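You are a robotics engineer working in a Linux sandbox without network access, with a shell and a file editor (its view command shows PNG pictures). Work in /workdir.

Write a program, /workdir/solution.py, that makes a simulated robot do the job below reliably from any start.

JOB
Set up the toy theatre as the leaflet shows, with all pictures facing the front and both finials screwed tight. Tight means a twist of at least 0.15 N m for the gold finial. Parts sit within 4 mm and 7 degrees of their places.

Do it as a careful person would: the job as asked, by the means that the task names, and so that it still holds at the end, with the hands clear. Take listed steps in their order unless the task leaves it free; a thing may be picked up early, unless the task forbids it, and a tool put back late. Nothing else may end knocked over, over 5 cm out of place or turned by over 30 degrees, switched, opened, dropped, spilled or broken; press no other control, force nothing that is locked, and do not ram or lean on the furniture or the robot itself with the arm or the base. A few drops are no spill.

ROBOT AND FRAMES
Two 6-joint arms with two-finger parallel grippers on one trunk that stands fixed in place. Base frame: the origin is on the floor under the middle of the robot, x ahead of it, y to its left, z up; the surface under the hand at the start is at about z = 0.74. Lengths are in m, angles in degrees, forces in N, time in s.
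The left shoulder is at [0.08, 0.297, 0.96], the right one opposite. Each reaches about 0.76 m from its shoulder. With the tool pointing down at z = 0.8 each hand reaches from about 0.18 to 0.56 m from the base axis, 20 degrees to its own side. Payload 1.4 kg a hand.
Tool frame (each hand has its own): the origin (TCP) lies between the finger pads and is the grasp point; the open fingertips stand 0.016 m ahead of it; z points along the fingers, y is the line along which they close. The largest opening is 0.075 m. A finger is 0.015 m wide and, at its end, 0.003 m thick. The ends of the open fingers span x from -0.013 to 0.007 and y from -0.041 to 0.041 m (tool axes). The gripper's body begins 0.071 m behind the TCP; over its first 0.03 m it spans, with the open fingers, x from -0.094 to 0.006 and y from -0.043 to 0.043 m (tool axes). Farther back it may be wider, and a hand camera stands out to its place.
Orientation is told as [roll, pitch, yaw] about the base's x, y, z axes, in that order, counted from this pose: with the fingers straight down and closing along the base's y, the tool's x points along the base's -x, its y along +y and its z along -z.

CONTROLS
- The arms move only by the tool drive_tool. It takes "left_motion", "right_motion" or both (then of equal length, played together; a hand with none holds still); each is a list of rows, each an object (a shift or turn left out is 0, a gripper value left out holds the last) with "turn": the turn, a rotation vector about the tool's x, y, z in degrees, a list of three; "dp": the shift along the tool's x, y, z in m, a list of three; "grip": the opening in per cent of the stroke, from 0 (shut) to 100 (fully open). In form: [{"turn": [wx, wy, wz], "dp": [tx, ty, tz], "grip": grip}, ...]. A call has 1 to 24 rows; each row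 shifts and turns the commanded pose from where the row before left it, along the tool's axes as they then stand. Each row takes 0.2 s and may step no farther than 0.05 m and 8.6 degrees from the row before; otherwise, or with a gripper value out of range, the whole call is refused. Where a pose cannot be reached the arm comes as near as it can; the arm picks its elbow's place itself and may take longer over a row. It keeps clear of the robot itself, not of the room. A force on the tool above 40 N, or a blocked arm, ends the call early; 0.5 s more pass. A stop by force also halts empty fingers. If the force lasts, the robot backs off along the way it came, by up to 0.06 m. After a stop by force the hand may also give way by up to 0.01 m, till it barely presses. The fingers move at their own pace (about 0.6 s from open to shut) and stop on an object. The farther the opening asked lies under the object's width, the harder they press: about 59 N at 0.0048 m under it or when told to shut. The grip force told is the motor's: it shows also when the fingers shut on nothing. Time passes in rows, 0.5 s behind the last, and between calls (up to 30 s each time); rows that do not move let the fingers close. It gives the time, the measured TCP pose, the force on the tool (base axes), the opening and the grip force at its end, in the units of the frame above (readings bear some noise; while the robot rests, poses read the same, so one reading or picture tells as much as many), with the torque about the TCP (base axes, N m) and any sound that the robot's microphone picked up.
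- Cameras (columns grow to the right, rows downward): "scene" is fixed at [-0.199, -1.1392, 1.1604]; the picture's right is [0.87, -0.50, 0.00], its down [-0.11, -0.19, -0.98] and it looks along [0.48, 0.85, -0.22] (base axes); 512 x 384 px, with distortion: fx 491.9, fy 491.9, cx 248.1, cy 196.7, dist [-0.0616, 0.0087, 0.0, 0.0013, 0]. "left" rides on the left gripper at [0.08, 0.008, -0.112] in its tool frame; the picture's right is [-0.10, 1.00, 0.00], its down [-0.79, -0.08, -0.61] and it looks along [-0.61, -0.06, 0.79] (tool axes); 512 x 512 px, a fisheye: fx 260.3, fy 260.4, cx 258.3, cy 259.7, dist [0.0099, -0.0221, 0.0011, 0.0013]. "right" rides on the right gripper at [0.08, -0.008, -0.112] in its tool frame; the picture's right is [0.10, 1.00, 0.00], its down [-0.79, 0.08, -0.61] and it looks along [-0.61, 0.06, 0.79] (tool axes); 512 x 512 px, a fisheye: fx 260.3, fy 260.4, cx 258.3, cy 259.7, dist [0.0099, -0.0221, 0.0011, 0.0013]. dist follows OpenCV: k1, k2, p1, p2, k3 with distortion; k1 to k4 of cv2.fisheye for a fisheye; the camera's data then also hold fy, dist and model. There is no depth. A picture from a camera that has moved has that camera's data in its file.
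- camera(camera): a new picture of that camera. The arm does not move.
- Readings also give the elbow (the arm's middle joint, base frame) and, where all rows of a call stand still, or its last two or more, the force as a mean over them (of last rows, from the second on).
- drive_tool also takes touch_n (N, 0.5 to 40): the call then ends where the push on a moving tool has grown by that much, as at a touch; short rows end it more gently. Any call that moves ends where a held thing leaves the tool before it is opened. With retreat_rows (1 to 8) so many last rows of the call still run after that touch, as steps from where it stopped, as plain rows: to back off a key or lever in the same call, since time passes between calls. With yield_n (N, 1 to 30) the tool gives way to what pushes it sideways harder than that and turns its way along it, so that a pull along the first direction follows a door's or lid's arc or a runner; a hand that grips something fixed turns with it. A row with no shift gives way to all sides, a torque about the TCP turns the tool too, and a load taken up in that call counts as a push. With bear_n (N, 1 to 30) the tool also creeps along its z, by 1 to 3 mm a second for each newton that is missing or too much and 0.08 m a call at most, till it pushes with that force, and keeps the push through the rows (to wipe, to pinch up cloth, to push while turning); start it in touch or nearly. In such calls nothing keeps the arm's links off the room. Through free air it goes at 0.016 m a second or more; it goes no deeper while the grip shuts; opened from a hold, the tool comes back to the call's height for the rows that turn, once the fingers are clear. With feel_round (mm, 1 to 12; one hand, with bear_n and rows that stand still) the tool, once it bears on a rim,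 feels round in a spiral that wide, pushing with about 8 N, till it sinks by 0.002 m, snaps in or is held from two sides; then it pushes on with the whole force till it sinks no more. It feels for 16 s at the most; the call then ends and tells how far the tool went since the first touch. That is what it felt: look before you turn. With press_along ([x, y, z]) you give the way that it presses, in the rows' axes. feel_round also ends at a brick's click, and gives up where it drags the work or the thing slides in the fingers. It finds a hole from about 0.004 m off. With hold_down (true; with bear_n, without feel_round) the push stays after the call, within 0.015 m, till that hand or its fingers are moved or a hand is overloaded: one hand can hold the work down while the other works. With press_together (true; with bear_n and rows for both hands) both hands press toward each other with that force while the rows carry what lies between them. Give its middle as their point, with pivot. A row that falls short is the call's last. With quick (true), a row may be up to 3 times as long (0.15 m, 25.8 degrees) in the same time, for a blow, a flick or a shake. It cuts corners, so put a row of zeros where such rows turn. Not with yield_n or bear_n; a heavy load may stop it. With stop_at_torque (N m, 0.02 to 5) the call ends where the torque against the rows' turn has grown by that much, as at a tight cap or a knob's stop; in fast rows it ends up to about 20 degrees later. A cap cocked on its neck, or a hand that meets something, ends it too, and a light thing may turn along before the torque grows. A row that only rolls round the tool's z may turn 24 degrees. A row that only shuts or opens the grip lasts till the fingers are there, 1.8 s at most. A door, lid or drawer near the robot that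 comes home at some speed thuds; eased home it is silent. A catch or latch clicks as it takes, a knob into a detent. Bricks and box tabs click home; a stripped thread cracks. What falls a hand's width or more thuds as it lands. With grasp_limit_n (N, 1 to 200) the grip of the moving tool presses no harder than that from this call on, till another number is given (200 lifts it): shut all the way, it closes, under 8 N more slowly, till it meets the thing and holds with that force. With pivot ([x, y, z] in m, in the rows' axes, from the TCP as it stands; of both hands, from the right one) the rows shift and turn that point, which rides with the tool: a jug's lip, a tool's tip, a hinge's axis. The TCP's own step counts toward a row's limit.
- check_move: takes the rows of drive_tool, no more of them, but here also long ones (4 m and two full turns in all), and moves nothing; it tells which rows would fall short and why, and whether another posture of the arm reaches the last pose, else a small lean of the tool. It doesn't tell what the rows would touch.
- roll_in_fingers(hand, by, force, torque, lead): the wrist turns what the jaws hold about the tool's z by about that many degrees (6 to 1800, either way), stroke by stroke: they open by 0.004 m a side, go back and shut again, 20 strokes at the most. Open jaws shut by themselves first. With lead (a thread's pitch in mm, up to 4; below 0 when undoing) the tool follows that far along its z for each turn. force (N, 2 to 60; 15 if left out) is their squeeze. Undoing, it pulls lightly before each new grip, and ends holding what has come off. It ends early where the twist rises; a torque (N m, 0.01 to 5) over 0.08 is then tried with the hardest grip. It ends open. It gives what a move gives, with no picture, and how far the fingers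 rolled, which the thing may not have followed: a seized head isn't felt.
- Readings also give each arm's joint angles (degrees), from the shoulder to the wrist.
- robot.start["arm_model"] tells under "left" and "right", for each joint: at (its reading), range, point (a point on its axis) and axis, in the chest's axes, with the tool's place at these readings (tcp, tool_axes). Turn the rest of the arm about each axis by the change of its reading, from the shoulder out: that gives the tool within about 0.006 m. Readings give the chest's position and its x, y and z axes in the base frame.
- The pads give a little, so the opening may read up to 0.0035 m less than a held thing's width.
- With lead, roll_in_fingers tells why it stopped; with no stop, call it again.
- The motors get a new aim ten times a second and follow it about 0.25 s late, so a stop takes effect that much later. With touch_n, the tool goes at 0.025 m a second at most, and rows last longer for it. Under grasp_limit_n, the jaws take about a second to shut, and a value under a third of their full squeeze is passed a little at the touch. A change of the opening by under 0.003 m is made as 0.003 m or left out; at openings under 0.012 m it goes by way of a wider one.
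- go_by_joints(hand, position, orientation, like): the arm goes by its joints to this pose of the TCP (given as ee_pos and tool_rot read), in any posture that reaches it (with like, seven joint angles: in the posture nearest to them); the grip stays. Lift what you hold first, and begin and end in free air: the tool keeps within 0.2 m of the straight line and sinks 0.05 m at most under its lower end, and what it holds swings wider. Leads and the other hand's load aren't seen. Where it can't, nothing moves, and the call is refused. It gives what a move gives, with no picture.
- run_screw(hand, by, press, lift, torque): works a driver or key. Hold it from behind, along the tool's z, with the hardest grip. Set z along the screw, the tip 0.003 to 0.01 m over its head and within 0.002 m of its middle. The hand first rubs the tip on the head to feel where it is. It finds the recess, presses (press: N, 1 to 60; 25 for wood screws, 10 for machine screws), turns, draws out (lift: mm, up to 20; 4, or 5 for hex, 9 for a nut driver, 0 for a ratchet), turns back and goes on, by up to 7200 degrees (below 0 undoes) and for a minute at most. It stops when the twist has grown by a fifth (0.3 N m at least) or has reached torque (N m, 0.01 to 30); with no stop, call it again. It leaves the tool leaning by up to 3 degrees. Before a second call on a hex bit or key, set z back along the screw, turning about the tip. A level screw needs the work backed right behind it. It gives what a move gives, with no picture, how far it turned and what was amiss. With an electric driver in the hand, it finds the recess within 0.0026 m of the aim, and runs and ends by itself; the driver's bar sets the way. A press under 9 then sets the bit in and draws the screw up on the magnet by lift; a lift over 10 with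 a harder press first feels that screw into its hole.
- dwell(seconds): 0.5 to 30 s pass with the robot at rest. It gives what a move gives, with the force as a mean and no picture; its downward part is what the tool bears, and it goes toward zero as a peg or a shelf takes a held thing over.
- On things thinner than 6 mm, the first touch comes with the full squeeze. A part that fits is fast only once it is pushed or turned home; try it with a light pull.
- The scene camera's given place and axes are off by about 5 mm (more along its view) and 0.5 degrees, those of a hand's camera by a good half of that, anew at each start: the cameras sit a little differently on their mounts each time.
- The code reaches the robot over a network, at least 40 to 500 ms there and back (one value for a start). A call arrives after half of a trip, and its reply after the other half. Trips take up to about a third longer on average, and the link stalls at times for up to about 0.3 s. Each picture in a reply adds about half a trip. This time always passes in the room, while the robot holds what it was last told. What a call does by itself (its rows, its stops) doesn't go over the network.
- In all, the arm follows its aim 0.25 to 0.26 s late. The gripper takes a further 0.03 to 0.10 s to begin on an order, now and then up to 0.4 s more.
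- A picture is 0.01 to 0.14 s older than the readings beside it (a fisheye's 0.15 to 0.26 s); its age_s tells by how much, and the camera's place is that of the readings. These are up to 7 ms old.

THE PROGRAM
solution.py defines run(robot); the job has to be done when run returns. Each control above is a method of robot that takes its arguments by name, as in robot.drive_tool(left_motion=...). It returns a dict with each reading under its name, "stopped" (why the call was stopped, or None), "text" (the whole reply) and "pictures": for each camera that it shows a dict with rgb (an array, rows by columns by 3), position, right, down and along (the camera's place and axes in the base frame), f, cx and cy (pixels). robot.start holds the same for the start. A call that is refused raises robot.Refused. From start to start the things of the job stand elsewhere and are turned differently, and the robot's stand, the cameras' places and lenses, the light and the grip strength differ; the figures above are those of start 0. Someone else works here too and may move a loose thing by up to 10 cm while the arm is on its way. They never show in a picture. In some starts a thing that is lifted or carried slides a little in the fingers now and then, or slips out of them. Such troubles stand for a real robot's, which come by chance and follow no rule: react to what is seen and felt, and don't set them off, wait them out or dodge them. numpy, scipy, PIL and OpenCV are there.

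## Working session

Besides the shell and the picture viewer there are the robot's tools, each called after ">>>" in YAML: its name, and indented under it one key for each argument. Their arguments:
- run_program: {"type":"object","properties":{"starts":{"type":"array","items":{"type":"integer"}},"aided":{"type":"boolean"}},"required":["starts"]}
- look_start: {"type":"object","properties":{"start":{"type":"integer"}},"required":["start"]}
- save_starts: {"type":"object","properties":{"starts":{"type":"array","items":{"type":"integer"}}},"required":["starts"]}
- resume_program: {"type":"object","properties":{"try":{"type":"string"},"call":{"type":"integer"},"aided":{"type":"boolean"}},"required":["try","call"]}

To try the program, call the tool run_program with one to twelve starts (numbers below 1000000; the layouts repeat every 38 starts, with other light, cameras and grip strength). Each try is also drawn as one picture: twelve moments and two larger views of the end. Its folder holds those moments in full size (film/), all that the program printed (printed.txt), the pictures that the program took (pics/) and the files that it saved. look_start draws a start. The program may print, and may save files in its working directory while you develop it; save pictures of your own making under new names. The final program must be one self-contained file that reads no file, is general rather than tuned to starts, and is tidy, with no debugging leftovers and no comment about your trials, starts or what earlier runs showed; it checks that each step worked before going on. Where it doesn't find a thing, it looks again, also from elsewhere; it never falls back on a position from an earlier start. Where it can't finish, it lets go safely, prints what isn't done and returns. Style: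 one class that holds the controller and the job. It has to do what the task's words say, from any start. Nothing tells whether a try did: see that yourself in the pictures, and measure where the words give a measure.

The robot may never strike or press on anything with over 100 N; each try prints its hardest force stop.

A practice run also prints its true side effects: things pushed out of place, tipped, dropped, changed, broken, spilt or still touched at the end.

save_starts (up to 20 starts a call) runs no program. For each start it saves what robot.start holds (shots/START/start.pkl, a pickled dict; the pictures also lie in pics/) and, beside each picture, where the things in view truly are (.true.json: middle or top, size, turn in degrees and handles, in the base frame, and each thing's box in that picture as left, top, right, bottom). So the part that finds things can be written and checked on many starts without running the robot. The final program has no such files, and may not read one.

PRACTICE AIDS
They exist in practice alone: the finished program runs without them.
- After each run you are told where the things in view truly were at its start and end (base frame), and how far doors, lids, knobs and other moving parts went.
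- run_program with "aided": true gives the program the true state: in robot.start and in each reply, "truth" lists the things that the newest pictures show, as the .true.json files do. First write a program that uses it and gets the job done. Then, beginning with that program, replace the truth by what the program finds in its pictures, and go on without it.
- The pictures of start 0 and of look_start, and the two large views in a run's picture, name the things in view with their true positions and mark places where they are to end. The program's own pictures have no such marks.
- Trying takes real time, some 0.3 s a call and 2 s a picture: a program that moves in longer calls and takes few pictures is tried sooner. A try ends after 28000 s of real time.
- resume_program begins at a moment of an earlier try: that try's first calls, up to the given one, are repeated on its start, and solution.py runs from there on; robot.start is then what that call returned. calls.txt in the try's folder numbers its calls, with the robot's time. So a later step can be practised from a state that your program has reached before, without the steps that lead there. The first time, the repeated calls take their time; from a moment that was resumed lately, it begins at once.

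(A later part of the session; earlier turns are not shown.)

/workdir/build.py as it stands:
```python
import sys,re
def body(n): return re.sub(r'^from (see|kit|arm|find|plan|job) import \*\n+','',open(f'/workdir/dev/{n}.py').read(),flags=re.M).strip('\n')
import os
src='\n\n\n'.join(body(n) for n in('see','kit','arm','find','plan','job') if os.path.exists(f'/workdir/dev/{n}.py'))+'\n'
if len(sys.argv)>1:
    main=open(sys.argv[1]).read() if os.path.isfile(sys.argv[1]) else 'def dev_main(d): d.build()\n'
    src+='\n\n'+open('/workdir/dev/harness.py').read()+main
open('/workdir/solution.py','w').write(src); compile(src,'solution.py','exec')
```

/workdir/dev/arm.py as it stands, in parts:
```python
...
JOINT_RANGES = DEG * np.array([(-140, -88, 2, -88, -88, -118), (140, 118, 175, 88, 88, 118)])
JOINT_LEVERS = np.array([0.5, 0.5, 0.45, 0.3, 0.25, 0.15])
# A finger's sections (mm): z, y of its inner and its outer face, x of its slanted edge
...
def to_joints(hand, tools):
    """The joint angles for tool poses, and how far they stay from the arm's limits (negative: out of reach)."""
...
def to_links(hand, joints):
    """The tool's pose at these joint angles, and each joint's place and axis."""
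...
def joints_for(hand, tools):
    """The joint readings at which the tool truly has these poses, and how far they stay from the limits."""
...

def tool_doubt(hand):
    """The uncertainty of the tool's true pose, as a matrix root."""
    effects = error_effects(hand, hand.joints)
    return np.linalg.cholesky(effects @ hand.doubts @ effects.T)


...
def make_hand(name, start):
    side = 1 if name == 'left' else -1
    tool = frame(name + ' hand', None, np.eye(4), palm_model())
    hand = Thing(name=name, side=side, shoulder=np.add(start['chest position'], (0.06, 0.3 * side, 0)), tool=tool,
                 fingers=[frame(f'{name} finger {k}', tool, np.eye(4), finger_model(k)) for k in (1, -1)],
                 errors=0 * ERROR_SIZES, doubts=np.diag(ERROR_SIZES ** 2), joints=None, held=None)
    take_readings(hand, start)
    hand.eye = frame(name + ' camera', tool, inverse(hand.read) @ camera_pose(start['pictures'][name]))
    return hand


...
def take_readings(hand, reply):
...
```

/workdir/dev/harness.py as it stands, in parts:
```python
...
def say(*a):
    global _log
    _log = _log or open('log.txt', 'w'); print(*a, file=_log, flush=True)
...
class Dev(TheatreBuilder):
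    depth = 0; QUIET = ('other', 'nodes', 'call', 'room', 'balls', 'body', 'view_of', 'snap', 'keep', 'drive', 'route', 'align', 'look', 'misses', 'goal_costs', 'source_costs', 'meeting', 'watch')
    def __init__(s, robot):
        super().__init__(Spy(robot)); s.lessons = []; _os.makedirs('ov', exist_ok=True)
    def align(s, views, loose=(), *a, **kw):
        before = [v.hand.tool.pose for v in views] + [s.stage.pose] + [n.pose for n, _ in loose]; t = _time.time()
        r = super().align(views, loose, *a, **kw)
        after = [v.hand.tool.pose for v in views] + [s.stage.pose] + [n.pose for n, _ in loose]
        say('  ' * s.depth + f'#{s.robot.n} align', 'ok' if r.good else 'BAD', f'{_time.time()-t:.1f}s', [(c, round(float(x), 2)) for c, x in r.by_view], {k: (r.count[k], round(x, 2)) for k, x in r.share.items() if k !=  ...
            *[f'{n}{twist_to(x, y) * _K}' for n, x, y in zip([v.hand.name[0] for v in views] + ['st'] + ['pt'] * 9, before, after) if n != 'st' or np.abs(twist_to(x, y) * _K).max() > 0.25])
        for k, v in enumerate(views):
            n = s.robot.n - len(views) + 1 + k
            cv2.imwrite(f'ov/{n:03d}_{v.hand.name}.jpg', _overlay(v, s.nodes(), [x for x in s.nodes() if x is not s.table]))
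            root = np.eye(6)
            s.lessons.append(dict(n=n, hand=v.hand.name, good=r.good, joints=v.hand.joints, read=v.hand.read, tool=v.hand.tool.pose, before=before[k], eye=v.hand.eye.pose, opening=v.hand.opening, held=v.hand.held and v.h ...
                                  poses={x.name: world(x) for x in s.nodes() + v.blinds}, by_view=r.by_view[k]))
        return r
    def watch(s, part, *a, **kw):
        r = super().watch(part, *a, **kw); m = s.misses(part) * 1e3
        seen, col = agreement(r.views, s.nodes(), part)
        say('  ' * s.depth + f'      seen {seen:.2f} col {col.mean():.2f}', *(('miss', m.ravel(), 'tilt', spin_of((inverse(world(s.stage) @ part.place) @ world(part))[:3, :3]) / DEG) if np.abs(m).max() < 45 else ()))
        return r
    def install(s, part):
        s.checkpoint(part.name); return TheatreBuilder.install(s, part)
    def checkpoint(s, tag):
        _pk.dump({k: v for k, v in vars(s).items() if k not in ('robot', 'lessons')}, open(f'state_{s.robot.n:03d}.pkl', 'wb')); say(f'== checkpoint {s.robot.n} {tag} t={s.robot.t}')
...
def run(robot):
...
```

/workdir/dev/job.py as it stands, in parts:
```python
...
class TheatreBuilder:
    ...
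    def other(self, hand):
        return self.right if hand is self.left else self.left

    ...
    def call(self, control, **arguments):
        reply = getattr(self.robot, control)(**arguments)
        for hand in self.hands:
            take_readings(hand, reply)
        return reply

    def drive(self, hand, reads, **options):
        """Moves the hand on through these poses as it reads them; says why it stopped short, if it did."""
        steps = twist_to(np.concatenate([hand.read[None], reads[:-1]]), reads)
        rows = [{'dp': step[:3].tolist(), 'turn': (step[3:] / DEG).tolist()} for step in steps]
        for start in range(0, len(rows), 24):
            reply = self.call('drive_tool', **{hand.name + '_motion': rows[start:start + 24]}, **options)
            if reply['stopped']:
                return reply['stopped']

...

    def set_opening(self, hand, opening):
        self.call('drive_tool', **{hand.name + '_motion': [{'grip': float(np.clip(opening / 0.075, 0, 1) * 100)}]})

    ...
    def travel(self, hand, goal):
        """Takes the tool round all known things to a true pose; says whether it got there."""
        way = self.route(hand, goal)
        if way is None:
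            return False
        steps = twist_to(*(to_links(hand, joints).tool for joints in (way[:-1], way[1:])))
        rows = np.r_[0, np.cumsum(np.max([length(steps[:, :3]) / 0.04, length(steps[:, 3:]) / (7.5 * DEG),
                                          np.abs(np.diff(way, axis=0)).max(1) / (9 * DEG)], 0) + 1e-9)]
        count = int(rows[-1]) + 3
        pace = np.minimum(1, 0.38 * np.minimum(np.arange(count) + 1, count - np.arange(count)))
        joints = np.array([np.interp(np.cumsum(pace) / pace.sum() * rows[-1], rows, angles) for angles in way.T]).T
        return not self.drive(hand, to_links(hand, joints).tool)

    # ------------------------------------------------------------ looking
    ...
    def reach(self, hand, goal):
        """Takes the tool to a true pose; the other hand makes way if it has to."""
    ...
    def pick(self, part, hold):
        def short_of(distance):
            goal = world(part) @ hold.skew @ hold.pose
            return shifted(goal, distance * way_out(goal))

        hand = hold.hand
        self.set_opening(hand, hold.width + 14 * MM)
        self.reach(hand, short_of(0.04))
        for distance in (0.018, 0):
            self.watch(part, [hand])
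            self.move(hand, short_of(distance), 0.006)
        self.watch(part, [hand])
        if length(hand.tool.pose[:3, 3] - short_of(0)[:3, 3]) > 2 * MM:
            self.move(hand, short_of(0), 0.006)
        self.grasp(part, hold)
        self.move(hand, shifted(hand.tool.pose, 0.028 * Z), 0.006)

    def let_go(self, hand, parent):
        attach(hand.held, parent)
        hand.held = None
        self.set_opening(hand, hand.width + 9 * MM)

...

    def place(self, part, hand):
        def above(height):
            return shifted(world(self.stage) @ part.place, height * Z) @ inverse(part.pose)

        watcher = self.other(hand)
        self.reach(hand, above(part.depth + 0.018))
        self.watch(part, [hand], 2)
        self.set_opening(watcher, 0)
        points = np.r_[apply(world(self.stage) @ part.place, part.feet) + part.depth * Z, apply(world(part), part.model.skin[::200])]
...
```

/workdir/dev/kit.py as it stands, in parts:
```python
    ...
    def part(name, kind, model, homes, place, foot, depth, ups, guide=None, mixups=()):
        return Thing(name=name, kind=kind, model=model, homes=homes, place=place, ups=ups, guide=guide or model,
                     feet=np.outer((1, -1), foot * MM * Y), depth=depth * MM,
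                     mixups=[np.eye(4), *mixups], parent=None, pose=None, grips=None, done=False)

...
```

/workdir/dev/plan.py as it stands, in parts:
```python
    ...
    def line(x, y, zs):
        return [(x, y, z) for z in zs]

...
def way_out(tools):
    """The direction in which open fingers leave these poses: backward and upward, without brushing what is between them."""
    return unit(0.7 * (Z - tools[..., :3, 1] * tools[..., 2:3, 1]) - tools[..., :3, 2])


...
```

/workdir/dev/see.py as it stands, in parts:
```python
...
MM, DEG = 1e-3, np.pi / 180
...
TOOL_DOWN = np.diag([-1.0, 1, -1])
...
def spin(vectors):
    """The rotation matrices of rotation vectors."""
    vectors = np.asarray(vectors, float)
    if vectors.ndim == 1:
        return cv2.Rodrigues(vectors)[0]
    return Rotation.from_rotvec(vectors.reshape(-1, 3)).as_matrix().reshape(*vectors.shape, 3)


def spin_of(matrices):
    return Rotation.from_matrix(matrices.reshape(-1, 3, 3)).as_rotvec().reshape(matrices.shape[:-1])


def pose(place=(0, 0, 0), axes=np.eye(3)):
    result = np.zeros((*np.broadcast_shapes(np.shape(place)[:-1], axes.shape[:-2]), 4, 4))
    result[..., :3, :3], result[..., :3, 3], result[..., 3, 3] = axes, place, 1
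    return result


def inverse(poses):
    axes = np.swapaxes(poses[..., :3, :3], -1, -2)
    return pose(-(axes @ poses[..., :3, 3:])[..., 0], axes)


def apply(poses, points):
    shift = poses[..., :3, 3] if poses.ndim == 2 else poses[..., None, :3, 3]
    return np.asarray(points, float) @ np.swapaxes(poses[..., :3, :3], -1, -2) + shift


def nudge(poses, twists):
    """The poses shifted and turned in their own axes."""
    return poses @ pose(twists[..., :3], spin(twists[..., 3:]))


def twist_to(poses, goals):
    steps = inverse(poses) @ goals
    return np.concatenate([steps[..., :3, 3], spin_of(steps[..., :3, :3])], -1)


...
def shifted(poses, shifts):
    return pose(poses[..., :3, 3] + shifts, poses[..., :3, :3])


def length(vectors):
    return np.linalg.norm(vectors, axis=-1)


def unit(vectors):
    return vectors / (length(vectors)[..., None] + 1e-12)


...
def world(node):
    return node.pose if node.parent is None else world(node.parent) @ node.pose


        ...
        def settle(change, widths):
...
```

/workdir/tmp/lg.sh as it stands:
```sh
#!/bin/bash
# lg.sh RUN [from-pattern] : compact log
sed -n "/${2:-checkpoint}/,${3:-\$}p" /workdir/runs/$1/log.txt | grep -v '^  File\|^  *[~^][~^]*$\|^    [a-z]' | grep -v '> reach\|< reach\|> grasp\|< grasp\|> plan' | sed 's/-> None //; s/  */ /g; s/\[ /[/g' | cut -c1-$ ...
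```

```bash
cd /workdir; cat > tmp/a2.py <<'E'
import sys; sys.path.insert(0,'/workdir/dev')
from replay import *
np.set_printoptions(precision=2,suppress=True,linewidth=200,formatter={'float':lambda x:f'{x:5.2f}'})
def series(run,name,nd,nt,hi=9999):
    calls=[c for r in run.split(',') for c in pickle.load(open(f'{r}/record.pkl','rb'))[1]]
    H=Thing(name=name,shoulder=np.array([0.06,0.3 if name=='left' else -0.3,0.96]))
    def rd(r): return pose(r[name+'_ee_pos'],Rotation.from_euler('xyz',r[name+'_tool_rot'],degrees=True).as_matrix()@TOOL_DOWN)
    st=pickle.load(open(f'/workdir/shots/{int(run.split("start")[-1])%38}/start.pkl','rb')); C=rd(st); out=[]
    for n,nm,kw,r in calls:
        if nm!='drive_tool' or n>hi: continue
        rows=kw.get(name+'_motion',[]); path=[to_joints(H,C)[0]]
        for row in rows: C=nudge(C,np.r_[np.round(row.get('dp',[0,0,0]),nd),np.round(row.get('turn',[0,0,0]),nt)*DEG]); path.append(to_joints(H,C)[0])
        out.append(Thing(n=n,t=r['time'],path=np.array(path)/DEG,r=to_joints(H,rd(r))[0]/DEG,C=C,R=rd(r),F=r[name+'_wrist_force']))
    return out
if __name__=='__main__':
  for run,name,hi in(('runs/016_start11,runs/017_start11','left',200),('runs/016_start15','left',999),('runs/016_start15','right',999)):
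    for nd,nt in((9,9),(4,9),(4,2),(4,1),(4,3)):
        S=series(run,name,nd,nt,hi); e=np.array([s.r-s.path[-1] for s in S]); print(name,nd,nt,e.mean(0),e.std(0))
E
python tmp/a2.py
```

```text
left 9 9 [ 0.10  0.25 -0.34  0.32  0.09 -0.10] [ 0.16  0.48  0.42  0.42  0.14  0.18]
left 4 9 [-0.01  0.27 -0.25  0.19  0.12  0.01] [ 0.11  0.48  0.29  0.29  0.14  0.15]
left 4 2 [-0.02  0.24 -0.21  0.13  0.13  0.03] [ 0.11  0.48  0.30  0.28  0.14  0.15]
left 4 1 [-0.08  0.05  0.17 -0.16  0.16 -0.36] [ 0.13  0.48  0.31  0.29  0.19  0.19]
left 4 3 [-0.01  0.28 -0.27  0.20  0.12  0.01] [ 0.11  0.49  0.30  0.29  0.15  0.15]
left 9 9 [-0.13 -0.04 -0.13  0.20  0.07  0.17] [ 0.15  0.46  0.60  0.46  0.23  0.25]
left 4 9 [ 0.01 -0.00 -0.14  0.28  0.05 -0.02] [ 0.14  0.42  0.52  0.41  0.22  0.18]
left 4 2 [ 0.02 -0.08 -0.01  0.18  0.03 -0.05] [ 0.14  0.42  0.51  0.40  0.22  0.19]
left 4 1 [-0.08  0.53 -0.78  0.97 -0.13 -0.26] [ 0.25  0.52  0.79  0.67  0.34  0.32]
left 4 3 [ 0.02 -0.01 -0.13  0.27  0.04 -0.03] [ 0.14  0.42  0.52  0.41  0.22  0.18]
right 9 9 [-0.00  0.05  0.07  0.07  0.02  0.03] [ 0.24  0.26  0.25  0.33  0.42  0.31]
right 4 9 [-0.01  0.09  0.05  0.05  0.03  0.03] [ 0.23  0.27  0.22  0.30  0.41  0.29]
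right 4 2 [-0.01  0.12  0.02  0.06  0.02  0.05] [ 0.24  0.27  0.22  0.31  0.42  0.30]
right 4 1 [-0.13  0.73 -0.90  0.79 -0.18 -0.35] [ 0.29  0.47  0.51  0.45  0.51  0.43]
right 4 3 [-0.01  0.09  0.05  0.05  0.03  0.03] [ 0.22  0.27  0.22  0.30  0.41  0.29]
```

```bash
cd /workdir; cat > tmp/a3.py <<'E'
import sys; sys.path.insert(0,'/workdir/tmp')
from a2 import *
import matplotlib; matplotlib.use('Agg'); import matplotlib.pyplot as plt
E
python tmp/a3.py 2>&1 | tail -1; cat > tmp/a3.py <<'E'
import sys; sys.path.insert(0,'/workdir/tmp')
from a2 import *
im=np.full((4*300,6*300,3),255,np.uint8)
for row,(run,name,hi) in enumerate((('runs/016_start11,runs/017_start11','left',200),('runs/016_start15','left',999),('runs/016_start15','right',999),('runs/014_start7','left',999))):
    S=series(run,name,4,2,hi)
    for j in range(6):
        cv2.line(im,(j*300,row*300+150),(j*300+300,row*300+150),(200,200,200)); cv2.line(im,(j*300+150,row*300),(j*300+150,row*300+300),(200,200,200)); cv2.rectangle(im,(j*300,row*300),(j*300+300,row*300+300),(0,0,0))
        cv2.line(im,(j*300,row*300+300),(j*300+300,row*300),(255,200,200))
        for a,b in zip(S,S[1:]):
            if len(b.path)<2 or np.abs(b.path[-1]-b.path[0]).max()<0.03 or b.F[2]>1.5: continue
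            p=b.path[:,j]; mono=abs(np.abs(np.diff(p)).sum()-abs(p[-1]-p[0]))<0.05
            x=np.clip(p[-1]-a.r[j],-1.45,1.45); y=p[-1]-b.r[j]
            if mono: cv2.circle(im,(int(j*300+150+100*x),int(row*300+150-100*y)),3,(0,0,255) if np.abs(np.diff(b.path,axis=0))[-1].max()>1.0 else (200,0,0),-1)
cv2.imwrite('tmp/a.png',im)
E
python tmp/a3.py
```

```text
ModuleNotFoundError: No module named 'matplotlib'
```

View /workdir/tmp/a.png

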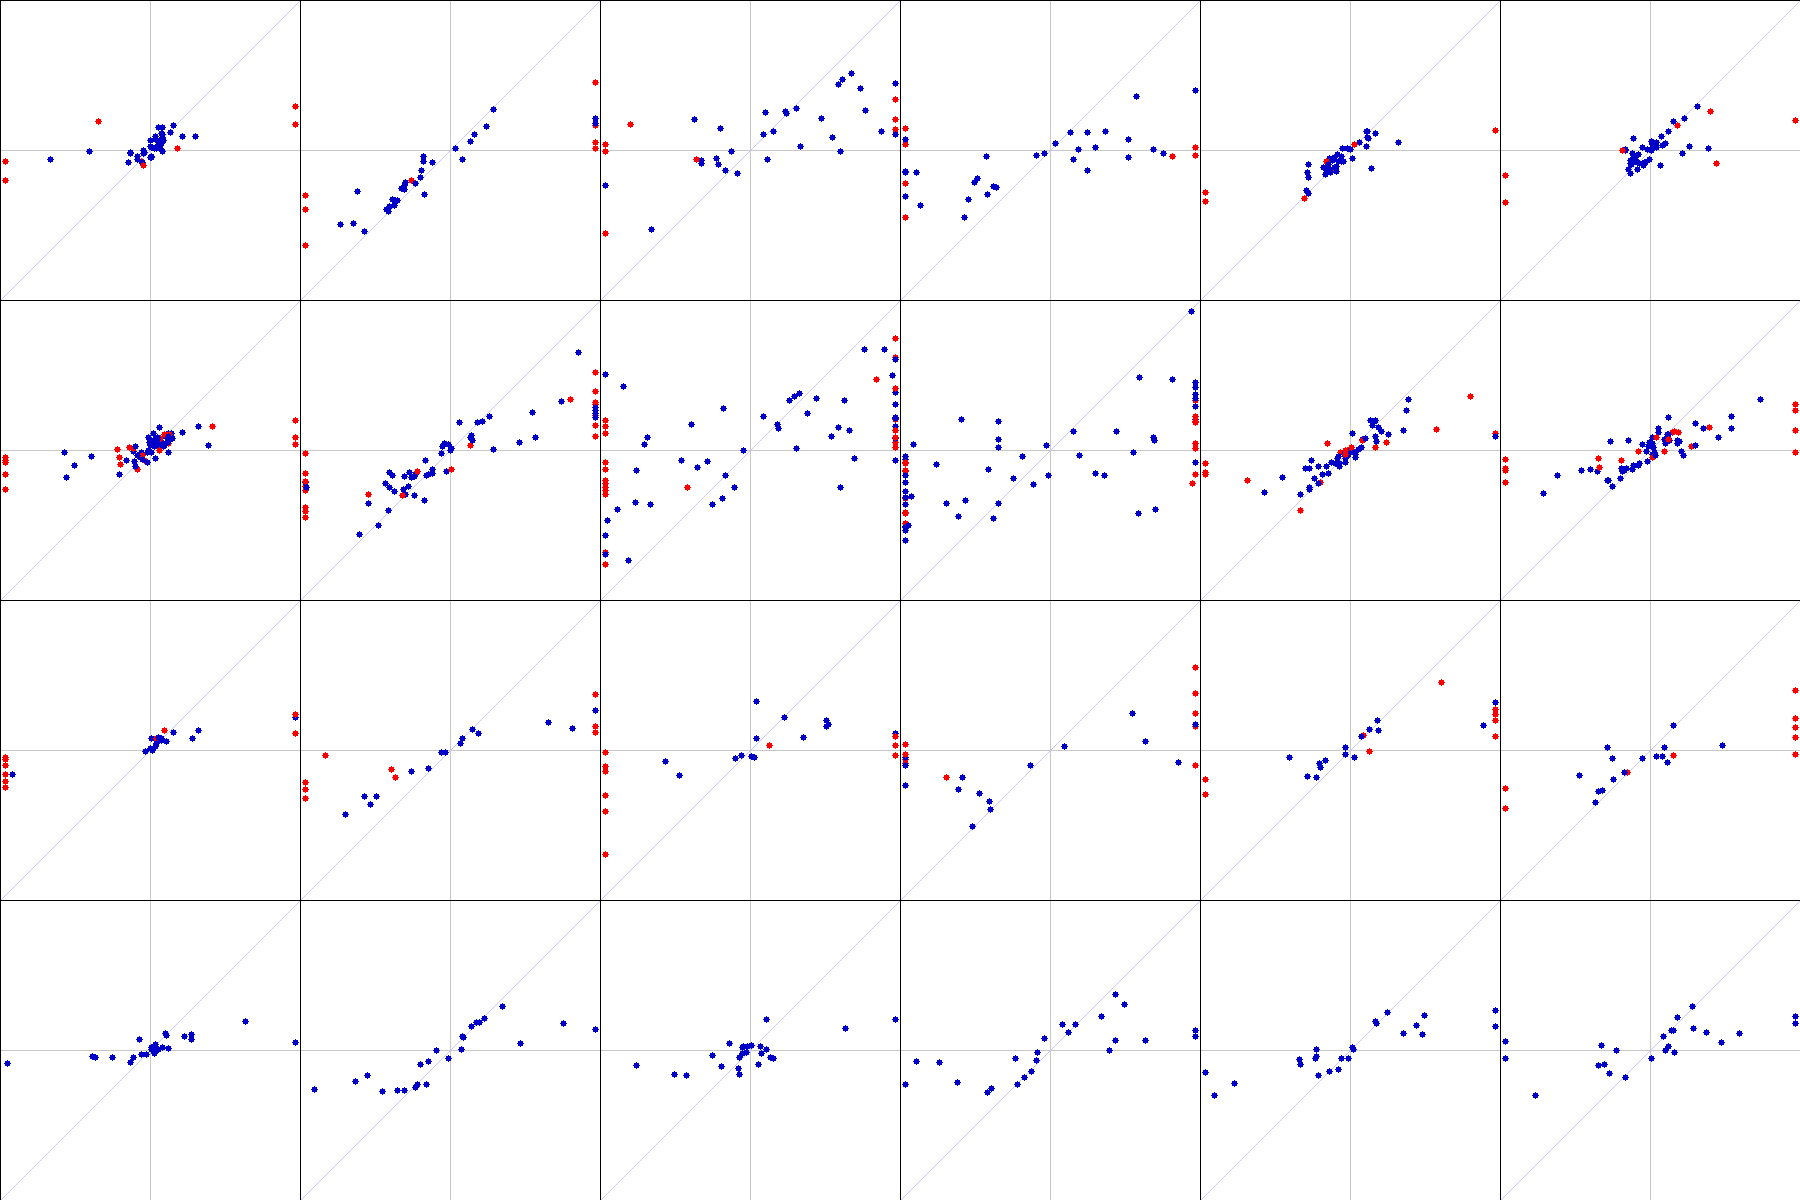

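```bash
cd /workdir
cd dev; python - <<'E'
s=open('arm.py').read()
s=s.replace("JOINT_LEVERS =","JOINT_LAGS = DEG * np.array([0.12, 0.45, 0.25, 0.3, 0.26, 0.25])  # how far friction keeps each joint behind its aim\nJOINT_LEVERS =")
s=s.replace("""    take_readings(hand, start)
    hand.eye""","""    take_readings(hand, start)
    hand.aim = hand.read
    hand.eye""")
s=s.replace('''def tool_doubt(hand):''','''def lags_of(hand, share=1):
    """How far the joints stand behind their aims, as far as this share of their friction accounts for it."""
    return np.clip(to_joints(hand, hand.aim)[0] - hand.joints, -share * JOINT_LAGS, share * JOINT_LAGS)


def tool_doubt(hand):''')
open('arm.py','w').write(s)
s=open('job.py').read()
a=s.index("    def drive(self"); b=s.index("    def set_opening(")
s=s[:a]+'''    def drive(self, hand, aims, **options):
        """Commands the hand through these poses; says why it stopped short, if it did."""
        rows = []
        for aim in aims:
            step = twist_to(hand.aim, aim)
            shift, turn = step[:3].round(4), (step[3:] / DEG).round(2)
            rows.append({'dp': shift.tolist(), 'turn': turn.tolist()})
            hand.aim = nudge(hand.aim, np.r_[shift, turn * DEG])
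        for start in range(0, len(rows), 24):
            reply = self.call('drive_tool', **{hand.name + '_motion': rows[start:start + 24]}, **options)
            if reply['stopped']:
                hand.aim = hand.read
                return reply['stopped']

    def glide(self, hand, aim, step, **options):
        """Moves the command along a straight line and lets the arm settle."""
        twist = twist_to(hand.aim, aim)
        count = int(max(length(twist[:3]) / step, length(twist[3:]) / (step * 4))) + 1
        return self.drive(hand, nudge(hand.aim, np.r_[1:count + 1, count][:, None] / count * twist), **options)

    def move(self, hand, goal, step=0.006):
        """Moves the tool along a straight line to a true pose, leading each joint by its friction."""
        joints, lags = joints_for(hand, goal)[0], lags_of(hand)
        pace = np.clip((joints - hand.joints) / (0.15 * DEG), -1, 1)
        return self.glide(hand, to_links(hand, joints + pace * JOINT_LAGS + (1 - np.abs(pace)) * lags).tool, step)

'''+s[b:]
s=s.replace('''        return not self.drive(hand, to_links(hand, joints).tool)
''','''        stopped = self.drive(hand, to_links(hand, joints).tool)
        hand.aim = to_links(hand, hand.joints + lags_of(hand, 4)).tool
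        return not stopped
''')
s=s.replace("self.move(hand, short_of(distance), 0.006)","self.move(hand, short_of(distance))").replace("short_of(0), 0.006)","short_of(0))").replace("0.028 * Z), 0.006)","0.028 * Z))")
a=s.index("    def place(self"); b=s.index("    def install(")
s=s[:a]+'''    def above(self, part, height):
        """The pose of the tool that holds the part at this height over its place."""
        return shifted(world(self.stage) @ part.place, height * Z) @ inverse(part.pose)

    def slide_in(self, part, hand, hands):
        """Lands the part lightly on the rim of its opening and slides it along; says whether it sank in."""
        self.move(hand, self.above(part, part.depth - 2.5 * MM), 0.002)
        for _ in range(7):
            self.watch(part, hands)
            misses = self.misses(part)
            off = misses.mean(0) * (1, 1, 0)
            if misses[:, 2].max() < part.depth - 1.5 * MM or length(off) > 5 * MM:
                break
            goal = self.above(part, misses[:, 2].mean())
            turn = spin_of(goal[:3, :3] @ hand.tool.pose[:3, :3].T) * Z
            shift = world(self.stage)[:3, :3] @ -(off + 1.2 * MM * unit(off) + 0.4 * MM * Z)
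            self.glide(hand, pose(hand.aim[:3, 3] + shift, spin(turn) @ hand.aim[:3, :3]), 0.001)
        return misses[:, 2].max() < part.depth - 1.5 * MM

    def place(self, part, hand):
        watcher = self.other(hand)
        self.reach(hand, self.above(part, part.depth + 0.02))
        self.watch(part, [hand], 2)
        self.set_opening(watcher, 0)
        points = np.r_[apply(world(self.stage) @ part.place, part.feet) + part.depth * Z, apply(world(part), part.model.skin[::200])]
        hands = [hand, watcher] if self.aim(watcher, points, 0.19, 35 * DEG, [world(hand.eye)[:3, 3]]) else [hand]
        self.watch(part, hands, 2)
        for attempt in range(5):
            for height in (9, 6, 4):
                self.move(hand, self.above(part, part.depth + height * MM), 0.003)
                self.watch(part, hands)
                if np.abs(self.misses(part)[:, :2]).max() < 2 * MM:
                    break
            if self.slide_in(part, hand, hands):
                break
        else:
            raise RuntimeError(f"the {part.name} doesn't go in")
        self.move(hand, self.above(part, -4 * MM), 0.002)
        self.watch(part, hands)
        self.move(hand, self.above(part, 0), 0.002)
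        self.let_go(hand, self.stage)
        self.move(hand, shifted(hand.tool.pose, 0.04 * way_out(hand.tool.pose)))
        self.watch(part, hands)

'''+s[b:]
open('job.py','w').write(s)
s=open('harness.py').read()
s=s.replace("'meeting', 'watch')","'meeting', 'watch', 'above', 'glide')")
s=s.replace("    def install(s, part):","""    def glide(s, hand, aim, step, **kw):
        d = (aim - hand.aim)[:3, 3]; r0 = hand.read; r = super().glide(hand, aim, step, **kw)
        if _tb.extract_stack()[-2].name != 'move': say('  ' * s.depth + f'#{s.robot.n} glide', d * 1e3, 'went', (hand.read - r0)[:3, 3] * 1e3, 'lead', (hand.aim - hand.read)[:3, 3] * 1e3, 'F', hand.force)
        return r
    def install(s, part):""")
open('harness.py','w').write(s)
E
cd ..; python build.py dev && echo built
```

```text
built
```

>>> run_program:
  starts: [11,15,8,23]

```text
start 11: the program ran to its end; ended at 312 s after 186 calls; force stops 0; side effects: none; picture: runs/018_start11/film.png
truly, at the start (base frame, m): flower bank cutout middle [0.283, 0.22, 0.765], turned -90.0 degrees; creature cutout middle [0.337, 0.219, 0.796], turned -90.0 degrees; oak tree cutout middle [0.393, 0.27, 0.804], turned -90.0 degrees; pine tree cutout middle [0.393, 0.17, 0.8], turned -90.0 degrees; tower cutout middle [0.39, -0.315, 0.81], turned -90.0 degrees; mountain cutout middle [0.451, 0.22, 0.791], turned -90.0 degrees; night sky cutout middle [0.509, 0.22, 0.815], turned -90.0 degrees; left curtain post middle [0.581, -0.238, 0.748], turned 170.0 degrees; right curtain post middle [0.485, -0.389, 0.754], turned 85.0 degrees; theatre arch middle [0.395, -0.2, 0.774], turned -180.0 degrees; gold finial middle [0.318, -0.24, 0.759], turned 111.0 degrees; gold finial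 middle [0.328, -0.3, 0.759], turned 93.0 degrees; theatre parts board middle [0.395, -0.03, 0.752], turned -90.0 degrees; theatre stage middle [0.42, -0.03, 0.755], turned -90.0 degrees; folded red t-shirt middle [0.55, -0.564, 0.771], turned -89.0 degrees; folded red t-shirt middle [0.56, -0.56, 0.75], turned -91.0 degrees
truly, at the end (base frame, m): flower bank cutout middle [0.37, -0.03, 0.772], turned -90.0 degrees; creature cutout middle [0.394, -0.033, 0.804], turned -90.0 degrees; oak tree cutout middle [0.418, 0.028, 0.811], turned -91.0 degrees; pine tree cutout middle [0.418, -0.102, 0.807], turned -90.0 degrees; tower cutout middle [0.39, -0.315, 0.81], turned -90.0 degrees; mountain cutout middle [0.451, 0.22, 0.791], turned -90.0 degrees; night sky cutout middle [0.509, 0.22, 0.815], turned -90.0 degrees; left curtain post middle [0.581, -0.238, 0.748], turned 170.0 degrees; right curtain post middle [0.485, -0.389, 0.754], turned 85.0 degrees; theatre arch middle [0.395, -0.2, 0.774], turned -180.0 degrees; gold finial middle [0.318, -0.24, 0.759], turned 111.0 degrees; gold finial middle [0.328, -0.3, 0.759], turned 93.0 degrees; theatre parts board middle [0.395, -0.03, 0.752], turned -90.0 degrees; theatre stage middle [0.42, -0.03, 0.755], turned -90.0 degrees; theatre leaflet middle [0.733, -0.076, 0.873], turned -100.0 degrees
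RuntimeError: the right hand finds no free way
real 693s

start 15: the program ran to its end; ended at 206 s after 131 calls; force stops 0; side effects: none; picture: runs/018_start15/film.png
truly, at the start (base frame, m): flower bank cutout middle [0.333, 0.22, 0.765], turned -90.0 degrees; creature cutout middle [0.387, 0.219, 0.796], turned -90.0 degrees; oak tree cutout middle [0.443, 0.27, 0.804], turned -90.0 degrees; pine tree cutout middle [0.443, 0.17, 0.8], turned -90.0 degrees; tower cutout middle [0.445, -0.315, 0.81], turned -90.0 degrees; mountain cutout middle [0.501, 0.22, 0.791], turned -90.0 degrees; night sky cutout middle [0.559, 0.22, 0.815], turned -90.0 degrees; left curtain post middle [0.303, -0.153, 0.754], turned -61.0 degrees; right curtain post middle [0.466, -0.402, 0.77], turned -138.0 degrees; theatre arch middle [0.445, -0.2, 0.774], turned 180.0 degrees; gold finial middle [0.35, -0.265, 0.759], turned -90.0 degrees; gold finial middle [0.364, -0.343, 0.759], turned -176.0 degrees; theatre parts board middle [0.445, -0.03, 0.752], turned -90.0 degrees; theatre stage middle [0.47, -0.03, 0.755], turned -90.0 degrees
truly, at the end (base frame, m): flower bank cutout middle [0.42, -0.03, 0.772], turned -90.0 degrees; creature cutout middle [0.444, -0.033, 0.804], turned -90.0 degrees; oak tree cutout middle [0.468, 0.028, 0.811], turned -90.0 degrees; pine tree cutout middle [0.468, -0.102, 0.807], turned -91.0 degrees; tower cutout middle [0.445, -0.315, 0.81], turned -90.0 degrees; mountain cutout middle [0.501, 0.22, 0.791], turned -90.0 degrees; night sky cutout middle [0.559, 0.22, 0.815], turned -90.0 degrees; left curtain post middle [0.303, -0.153, 0.754], turned -61.0 degrees; right curtain post middle [0.466, -0.402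, 0.77], turned -138.0 degrees; theatre arch middle [0.445, -0.2, 0.774], turned -180.0 degrees; gold finial middle [0.35, -0.265, 0.759], turned -90.0 degrees; gold finial middle [0.364, -0.343, 0.759], turned -176.0 degrees; theatre parts board middle [0.445, -0.03, 0.752], turned -90.0 degrees; theatre stage middle [0.47, -0.03, 0.755], turned -90.0 degrees; theatre leaflet middle [0.731, -0.19, 0.873], turned -89.0 degrees
RuntimeError: the right hand finds no free way
real 446s

start 8: the program ran to its end; ended at 229 s after 160 calls; force stops 0; side effects: none; picture: runs/018_start8/film.png
truly, at the start (base frame, m): flower bank cutout middle [0.333, 0.17, 0.765], turned -90.0 degrees; creature cutout middle [0.387, 0.169, 0.796], turned -90.0 degrees; oak tree cutout middle [0.443, 0.22, 0.804], turned -90.0 degrees; pine tree cutout middle [0.443, 0.12, 0.8], turned -90.0 degrees; tower cutout middle [0.44, -0.365, 0.81], turned -90.0 degrees; mountain cutout middle [0.501, 0.17, 0.791], turned -90.0 degrees; night sky cutout middle [0.559, 0.17, 0.815], turned -90.0 degrees; left curtain post middle [0.545, -0.323, 0.829], turned -90.0 degrees; right curtain post middle [0.391, -0.354, 0.754], turned -2.0 degrees; theatre arch middle [0.445, -0.25, 0.774], turned -180.0 degrees; gold finial middle [0.35, -0.315, 0.759], turned -90.0 degrees; gold finial middle [0.339, -0.41, 0.759], turned 102.0 degrees; theatre parts board middle [0.445, -0.08, 0.752], turned -90.0 degrees; theatre stage middle [0.47, -0.08, 0.755], turned -90.0 degrees
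truly, at the end (base frame, m): flower bank cutout middle [0.42, -0.08, 0.772], turned -90.0 degrees; creature cutout middle [0.444, -0.083, 0.804], turned -90.0 degrees; oak tree cutout middle [0.468, -0.022, 0.811], turned -90.0 degrees; pine tree cutout middle [0.468, -0.152, 0.807], turned -90.0 degrees; tower cutout middle [0.44, -0.365, 0.81], turned -90.0 degrees; mountain cutout middle [0.501, 0.17, 0.791], turned -90.0 degrees; night sky cutout middle [0.559, 0.17, 0.815], turned -90.0 degrees; left curtain post middle [0.545, -0.323, 0.829], turned -90.0 degrees; right curtain post middle [0.391, -0.354, 0.754], turned -2.0 degrees; theatre arch middle [0.445, -0.25, 0.774], turned -180.0 degrees; gold finial middle [0.35, -0.315, 0.759], turned -90.0 degrees; gold finial middle [0.339, -0.41, 0.759], turned 102.0 degrees; theatre parts board middle [0.445, -0.08, 0.752], turned -90.0 degrees; theatre stage middle [0.47, -0.08, 0.755], turned -90.0 degrees; theatre leaflet middle [0.77, -0.197, 0.873], turned -100.0 degrees
RuntimeError: the right hand finds no free way
real 530s

start 23: the program ran to its end; ended at 374 s after 241 calls; force stops 0; side effects: none; picture: runs/018_start23/film.png
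truly, at the start (base frame, m): flower bank cutout middle [0.233, 0.22, 0.765], turned -90.0 degrees; creature cutout middle [0.287, 0.219, 0.796], turned -90.0 degrees; oak tree cutout middle [0.343, 0.27, 0.804], turned -90.0 degrees; pine tree cutout middle [0.343, 0.17, 0.8], turned -90.0 degrees; tower cutout middle [0.34, -0.315, 0.81], turned -90.0 degrees; mountain cutout middle [0.401, 0.22, 0.791], turned -90.0 degrees; night sky cutout middle [0.459, 0.22, 0.815], turned -90.0 degrees; left curtain post middle [0.445, -0.273, 0.829], turned -90.0 degrees; right curtain post middle [0.5, -0.329, 0.754], turned -119.0 degrees; theatre arch middle [0.345, -0.2, 0.774], turned -180.0 degrees; gold finial middle [0.25, -0.265, 0.759], turned -90.0 degrees; gold finial middle [0.254, -0.354, 0.759], turned -146.0 degrees; theatre stage middle [0.37, -0.03, 0.755], turned -90.0 degrees; theatre parts board middle [0.345, -0.03, 0.752], turned -90.0 degrees; theatre leaflet middle [0.671, -0.024, 0.873], turned -95.0 degrees
truly, at the end (base frame, m): flower bank cutout middle [0.32, -0.03, 0.772], turned -90.0 degrees; creature cutout middle [0.344, -0.033, 0.804], turned -90.0 degrees; oak tree cutout middle [0.368, 0.029, 0.811], turned -89.0 degrees; pine tree cutout middle [0.368, -0.102, 0.807], turned -90.0 degrees; tower cutout middle [0.392, -0.072, 0.817], turned -90.0 degrees; mountain cutout middle [0.416, -0.029, 0.799], turned -90.0 degrees; night sky cutout middle [0.459, 0.22, 0.815], turned -90.0 degrees; left curtain post middle [0.445, -0.273, 0.829], turned -90.0 degrees; right curtain post middle [0.5, -0.329, 0.754], turned -119.0 degrees; theatre arch middle [0.345, -0.2, 0.774], turned -180.0 degrees; gold finial middle [0.25, -0.265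, 0.759], turned -90.0 degrees; gold finial middle [0.254, -0.354, 0.759], turned -146.0 degrees; theatre stage middle [0.37, -0.03, 0.755], turned -90.0 degrees; theatre parts board middle [0.345, -0.03, 0.752], turned -90.0 degrees; theatre leaflet middle [0.671, -0.024, 0.873], turned -95.0 degrees; folded red t-shirt middle [0.5, -0.564, 0.771], turned -89.0 degrees
RuntimeError: the left hand finds no free way
real 823s
```

```bash
cd /workdir
cat > tmp/ins.py <<'E'
import sys,re
for run in sys.argv[1:]:
    s=''
    for l in open(f'/workdir/runs/{run}/log.txt'):
        if '> place' in l: print(s); s=run[4:]+' '+l.split('place')[1].strip()[:6]+':'
        elif 'miss' in l and s:
            m=[float(x) for x in re.findall(r'-?\d+\.\d*',l.split('miss')[1])]
            s+=f' ({(m[0]+m[3])/2:.1f},{m[1]:.1f},{(m[2]+m[5])/2:.0f})'
        elif '> slide_in' in l: s+=' S'
        elif '< slide_in' in l: s+=' OK' if 'True' in l else ' FAIL'
    print(s)
E
python tmp/ins.py 018_start{11,15,8,23}; for k in 11 23; do tmp/lg.sh 018_start$k | tail -22 | grep -v "^ *$" | head -14; done
```

```text
start11 flower: (7.9,4.2,31) (5.9,4.1,32) (0.1,-0.2,17) S (-1.0,-0.3,10) (-0.3,-0.2,10) (-0.2,-0.1,11) (-0.2,-0.2,11) (-0.2,-0.1,11) (0.5,0.1,11) (0.7,0.1,11) FAIL (-1.1,3.7,15) (0.8,0.2,17) S (1.8,0.1,11) (2.0,0.3,11) (2.4,0.3,11) (2.2,0.2,11) (2.1,0.1,10) (2.0,0.0,10) (-1.1,-1.4,10) FAIL (-3.5,-1.3,17) (-0.6,-0.6,15) S (0.1,0.4,8) OK (-1.4,-0.4,1) (-0.8,-0.1,0)
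start11 creatu: (2.5,3.5,29) (2.5,2.9,29) (-0.4,0.2,18) S (0.2,-0.4,8) OK (0.2,-0.5,0) (-0.2,-0.7,0)
start11 pine t: (0.6,3.3,29) (0.9,2.9,30) (-0.3,1.8,18) S (0.2,-0.2,7) OK (0.0,0.6,0) (-0.1,0.8,0)
start11 oak tr: (2.6,-1.0,33) (2.9,-0.5,33) (-0.3,0.6,17) S (-0.2,0.2,6) OK (0.1,-0.4,0) (0.1,0.2,0)

start15 flower: (-1.0,5.6,29) (-0.9,1.5,28) (0.5,-0.1,18) S (0.1,-0.1,8) OK (-0.1,-1.3,0) (-0.1,-0.7,-0)
start15 creatu: (0.9,4.2,31) (1.1,2.3,30) (-1.1,-0.2,14) S (0.2,-1.8,11) (0.4,-0.2,8) OK (-0.1,-0.8,-0) (-0.1,-0.7,-0)
start15 pine t: (2.1,4.1,29) (-0.1,-0.6,26) (0.1,0.4,18) S (-0.2,-0.1,7) OK (-0.5,0.0,0) (-0.2,0.5,0)
start15 oak tr: (0.1,3.7,33) (1.1,1.8,33) (-1.2,-0.7,17) S (-0.1,0.1,7) OK (0.1,-0.1,0) (0.2,-0.0,-0)

start8 flower: (-0.5,4.5,29) (-0.2,0.8,28) (0.6,-0.2,19) S (0.3,-0.5,8) OK (-0.3,-1.3,-0) (-0.2,-0.3,-0)
start8 creatu: (0.2,2.3,30) (1.0,2.4,29) (-0.8,-1.2,17) S (-0.5,-1.6,8) OK (-0.3,-1.2,0) (-0.2,-0.7,0)
start8 pine t: (1.4,-0.8,29) (1.2,-2.0,29) (-0.6,-0.3,17) S (-0.6,-0.5,8) OK (-0.2,-0.1,-0) (-0.2,-0.2,-0)
start8 oak tr: (1.3,5.1,32) (2.5,2.9,31) (-0.8,1.2,16) S (-1.6,0.2,10) (-1.6,0.2,10) (-1.5,0.1,10) (-1.4,-0.1,10) (-1.4,-0.1,10) (3.8,-3.5,11) FAIL (3.4,2.2,17) (-0.6,-0.0,15) S (-0.5,-1.8,10) (-0.5,-1.8,10) (-0.2,0.2,6) OK (0.0,0.3,1) (0.1,0.1,0)

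start23 flower: (-3.4,1.0,30) (-3.5,0.9,30) (-2.0,-0.9,18) (-1.0,-0.7,16) S (2.2,0.4,11) (2.2,0.6,11) (1.2,0.7,11) (1.2,0.6,11) (1.2,0.5,11) (0.5,0.4,10) (-1.3,-0.2,10) FAIL (-4.2,-0.4,16) (0.2,-2.0,15) (2.2,0.4,14) S (1.6,-1.7,10) (1.6,-1.8,10) (0.8,-2.0,9) (1.1,-1.8,10) (1.1,-1.8,10) (1.2,-1.6,11) (0.9,-1.6,10) FAIL (-0.8,0.5,18) S (-0.8,1.1,6) OK (-1.2,0.7,5) (0.2,0.7,5)
start23 creatu: (-1.5,3.6,30) (-1.5,3.0,30) (-1.2,-1.3,17) S (-0.1,-0.5,8) OK (-0.1,-0.3,0) (-0.2,-1.3,0)
start23 pine t: (0.5,-1.0,29) (0.6,-1.3,30) (-0.1,1.9,20) S (0.1,-1.2,5) OK (-0.2,-0.1,0) (-0.3,0.8,0)
start23 oak tr: (3.8,7.1,30) (3.6,6.8,30) (-0.7,2.5,17) (-0.4,0.3,15) S (0.3,-0.6,14) (0.3,-0.5,14) (0.4,-0.5,14) (0.3,-0.7,14) (0.3,-0.6,14) (0.3,-0.7,14) (0.2,-2.5,14) FAIL (1.1,1.3,17) S (-0.5,0.1,7) OK (-0.2,0.5,4) (-0.4,1.4,4)
start23 tower : (0.9,-6.8,32) (0.8,-6.9,32) (-1.2,-1.1,18) S (-0.5,0.8,8) (-0.2,0.2,8) OK (-0.4,-0.1,0) (-0.2,-0.7,0)
start23 mounta: (1.4,4.4,31) (1.4,3.2,31) (-0.6,0.9,17) S (-0.2,-0.7,8) OK (0.1,0.2,-0) (0.1,-0.0,-0)
 seen 0.75 col 0.50 miss [-0. -0.4 0. 0.1 -0.3 0.2] tilt [-0.4 0. 0.3]
 #180 < move left [418.5 26.6 855.7] 0.002 7.6s F[-3.1 1.9 -1.7] w3.6 err[0.1 0.5 0.5 -0.1 0. -0. ]
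 #180 > let_go left stage
 #181 < set_opening left 0.013 2.2s F[-2.2 1.3 -0.5] w13.4
 #181 < let_go 2.2s 
 #182 < move left [418.7 32.6 895. ] 1.8s F[1.1 -0.9 0.2] w13.4 err[0.7 -0.4 0.1 -0.2 -0.2 -0.1]
 #184 align ok 0.3s [(963, 0.91), (1202, 0.87)] {'stage': (953, 0.97), 'oak tree': (253, 0.73)} l[-0.4 -0.7 0.4 0. 0.1 0.1] r[-0. 0. -0. 0. -0. 0.] pt[0. -0.1 -0.3 0.2 -0.1 -0.6]
 seen 0.91 col 0.56 miss [0.2 0.2 0.2 -0.1 0.2 0.2] tilt [0.1 -0.1 -0.6]
 #184 < place 78.6s 
== checkpoint 184 tower t=301.7
 #184 < plan -> [0.1586,[thing]] 1.0s 
 #184 > pick tower thing
 #185 < set_opening right 0.018 1.7s F[0.6 0.7 -0.1] w18.0
 #185 < travel right [394.8 -322.1 873.9] -> False 2.8s F[0.6 0.7 -0.1] w18.0 err[-96.5 278.3 74.7 34.5 -16.9 -63. ]
 seen 0.72 col 0.46 miss [0.3 0.2 -0.1 -0.1 0.2 -0.4] tilt [0.2 -0.1 -0.2]
 #235 < move left [409.9 -4.9 828.2] 0.002 4.1s F[-1.1 -0.1 -0.7] w3.2 err[0.2 0.1 0.2 0.1 -0.1 -0.1]
 #235 > let_go left stage
 #236 < set_opening left 0.013 2.1s F[0.2 -0.5 0.1] w13.2
 #236 < let_go 2.1s 
 #237 < move left [410.3 1.6 865.4] 5.7s F[-0.6 -1. -1. ] w13.2 err[-0.3 0.1 -0.6 0.1 -0. -0.3]
 #239 align ok 0.3s [(727, 0.87), (975, 0.82)] {'stage': (798, 0.88), 'mountain': (261, 0.77)} l[-0.2 -0.5 0.5 0. 0.1 0. ] r[0. -0.1 -0.1 0. 0. 0. ] pt[-0.2 -0.3 -0.5 -0.3 0.2 0. ]
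 seen 0.79 col 0.48 miss [0.2 -0. -0.5 0. 0. -0.3] tilt [-0.1 0.1 -0.1]
 #239 < place 64.2s 
== checkpoint 239 night sky t=361.7
 #239 < plan -> [0.4903,[thing]] 1.4s 
 #239 > pick night sky thing
 #240 < set_opening left 0.018 2.1s F[-0.2 -1.3 -0.8] w18.2
 #240 < travel left [468.4 233.3 882.1] -> False 4.7s F[-0.2 -1.3 -0.8] w18.2 err[-58.5 -231.8 -16.4 14.4 -1.1 -0.2]
```

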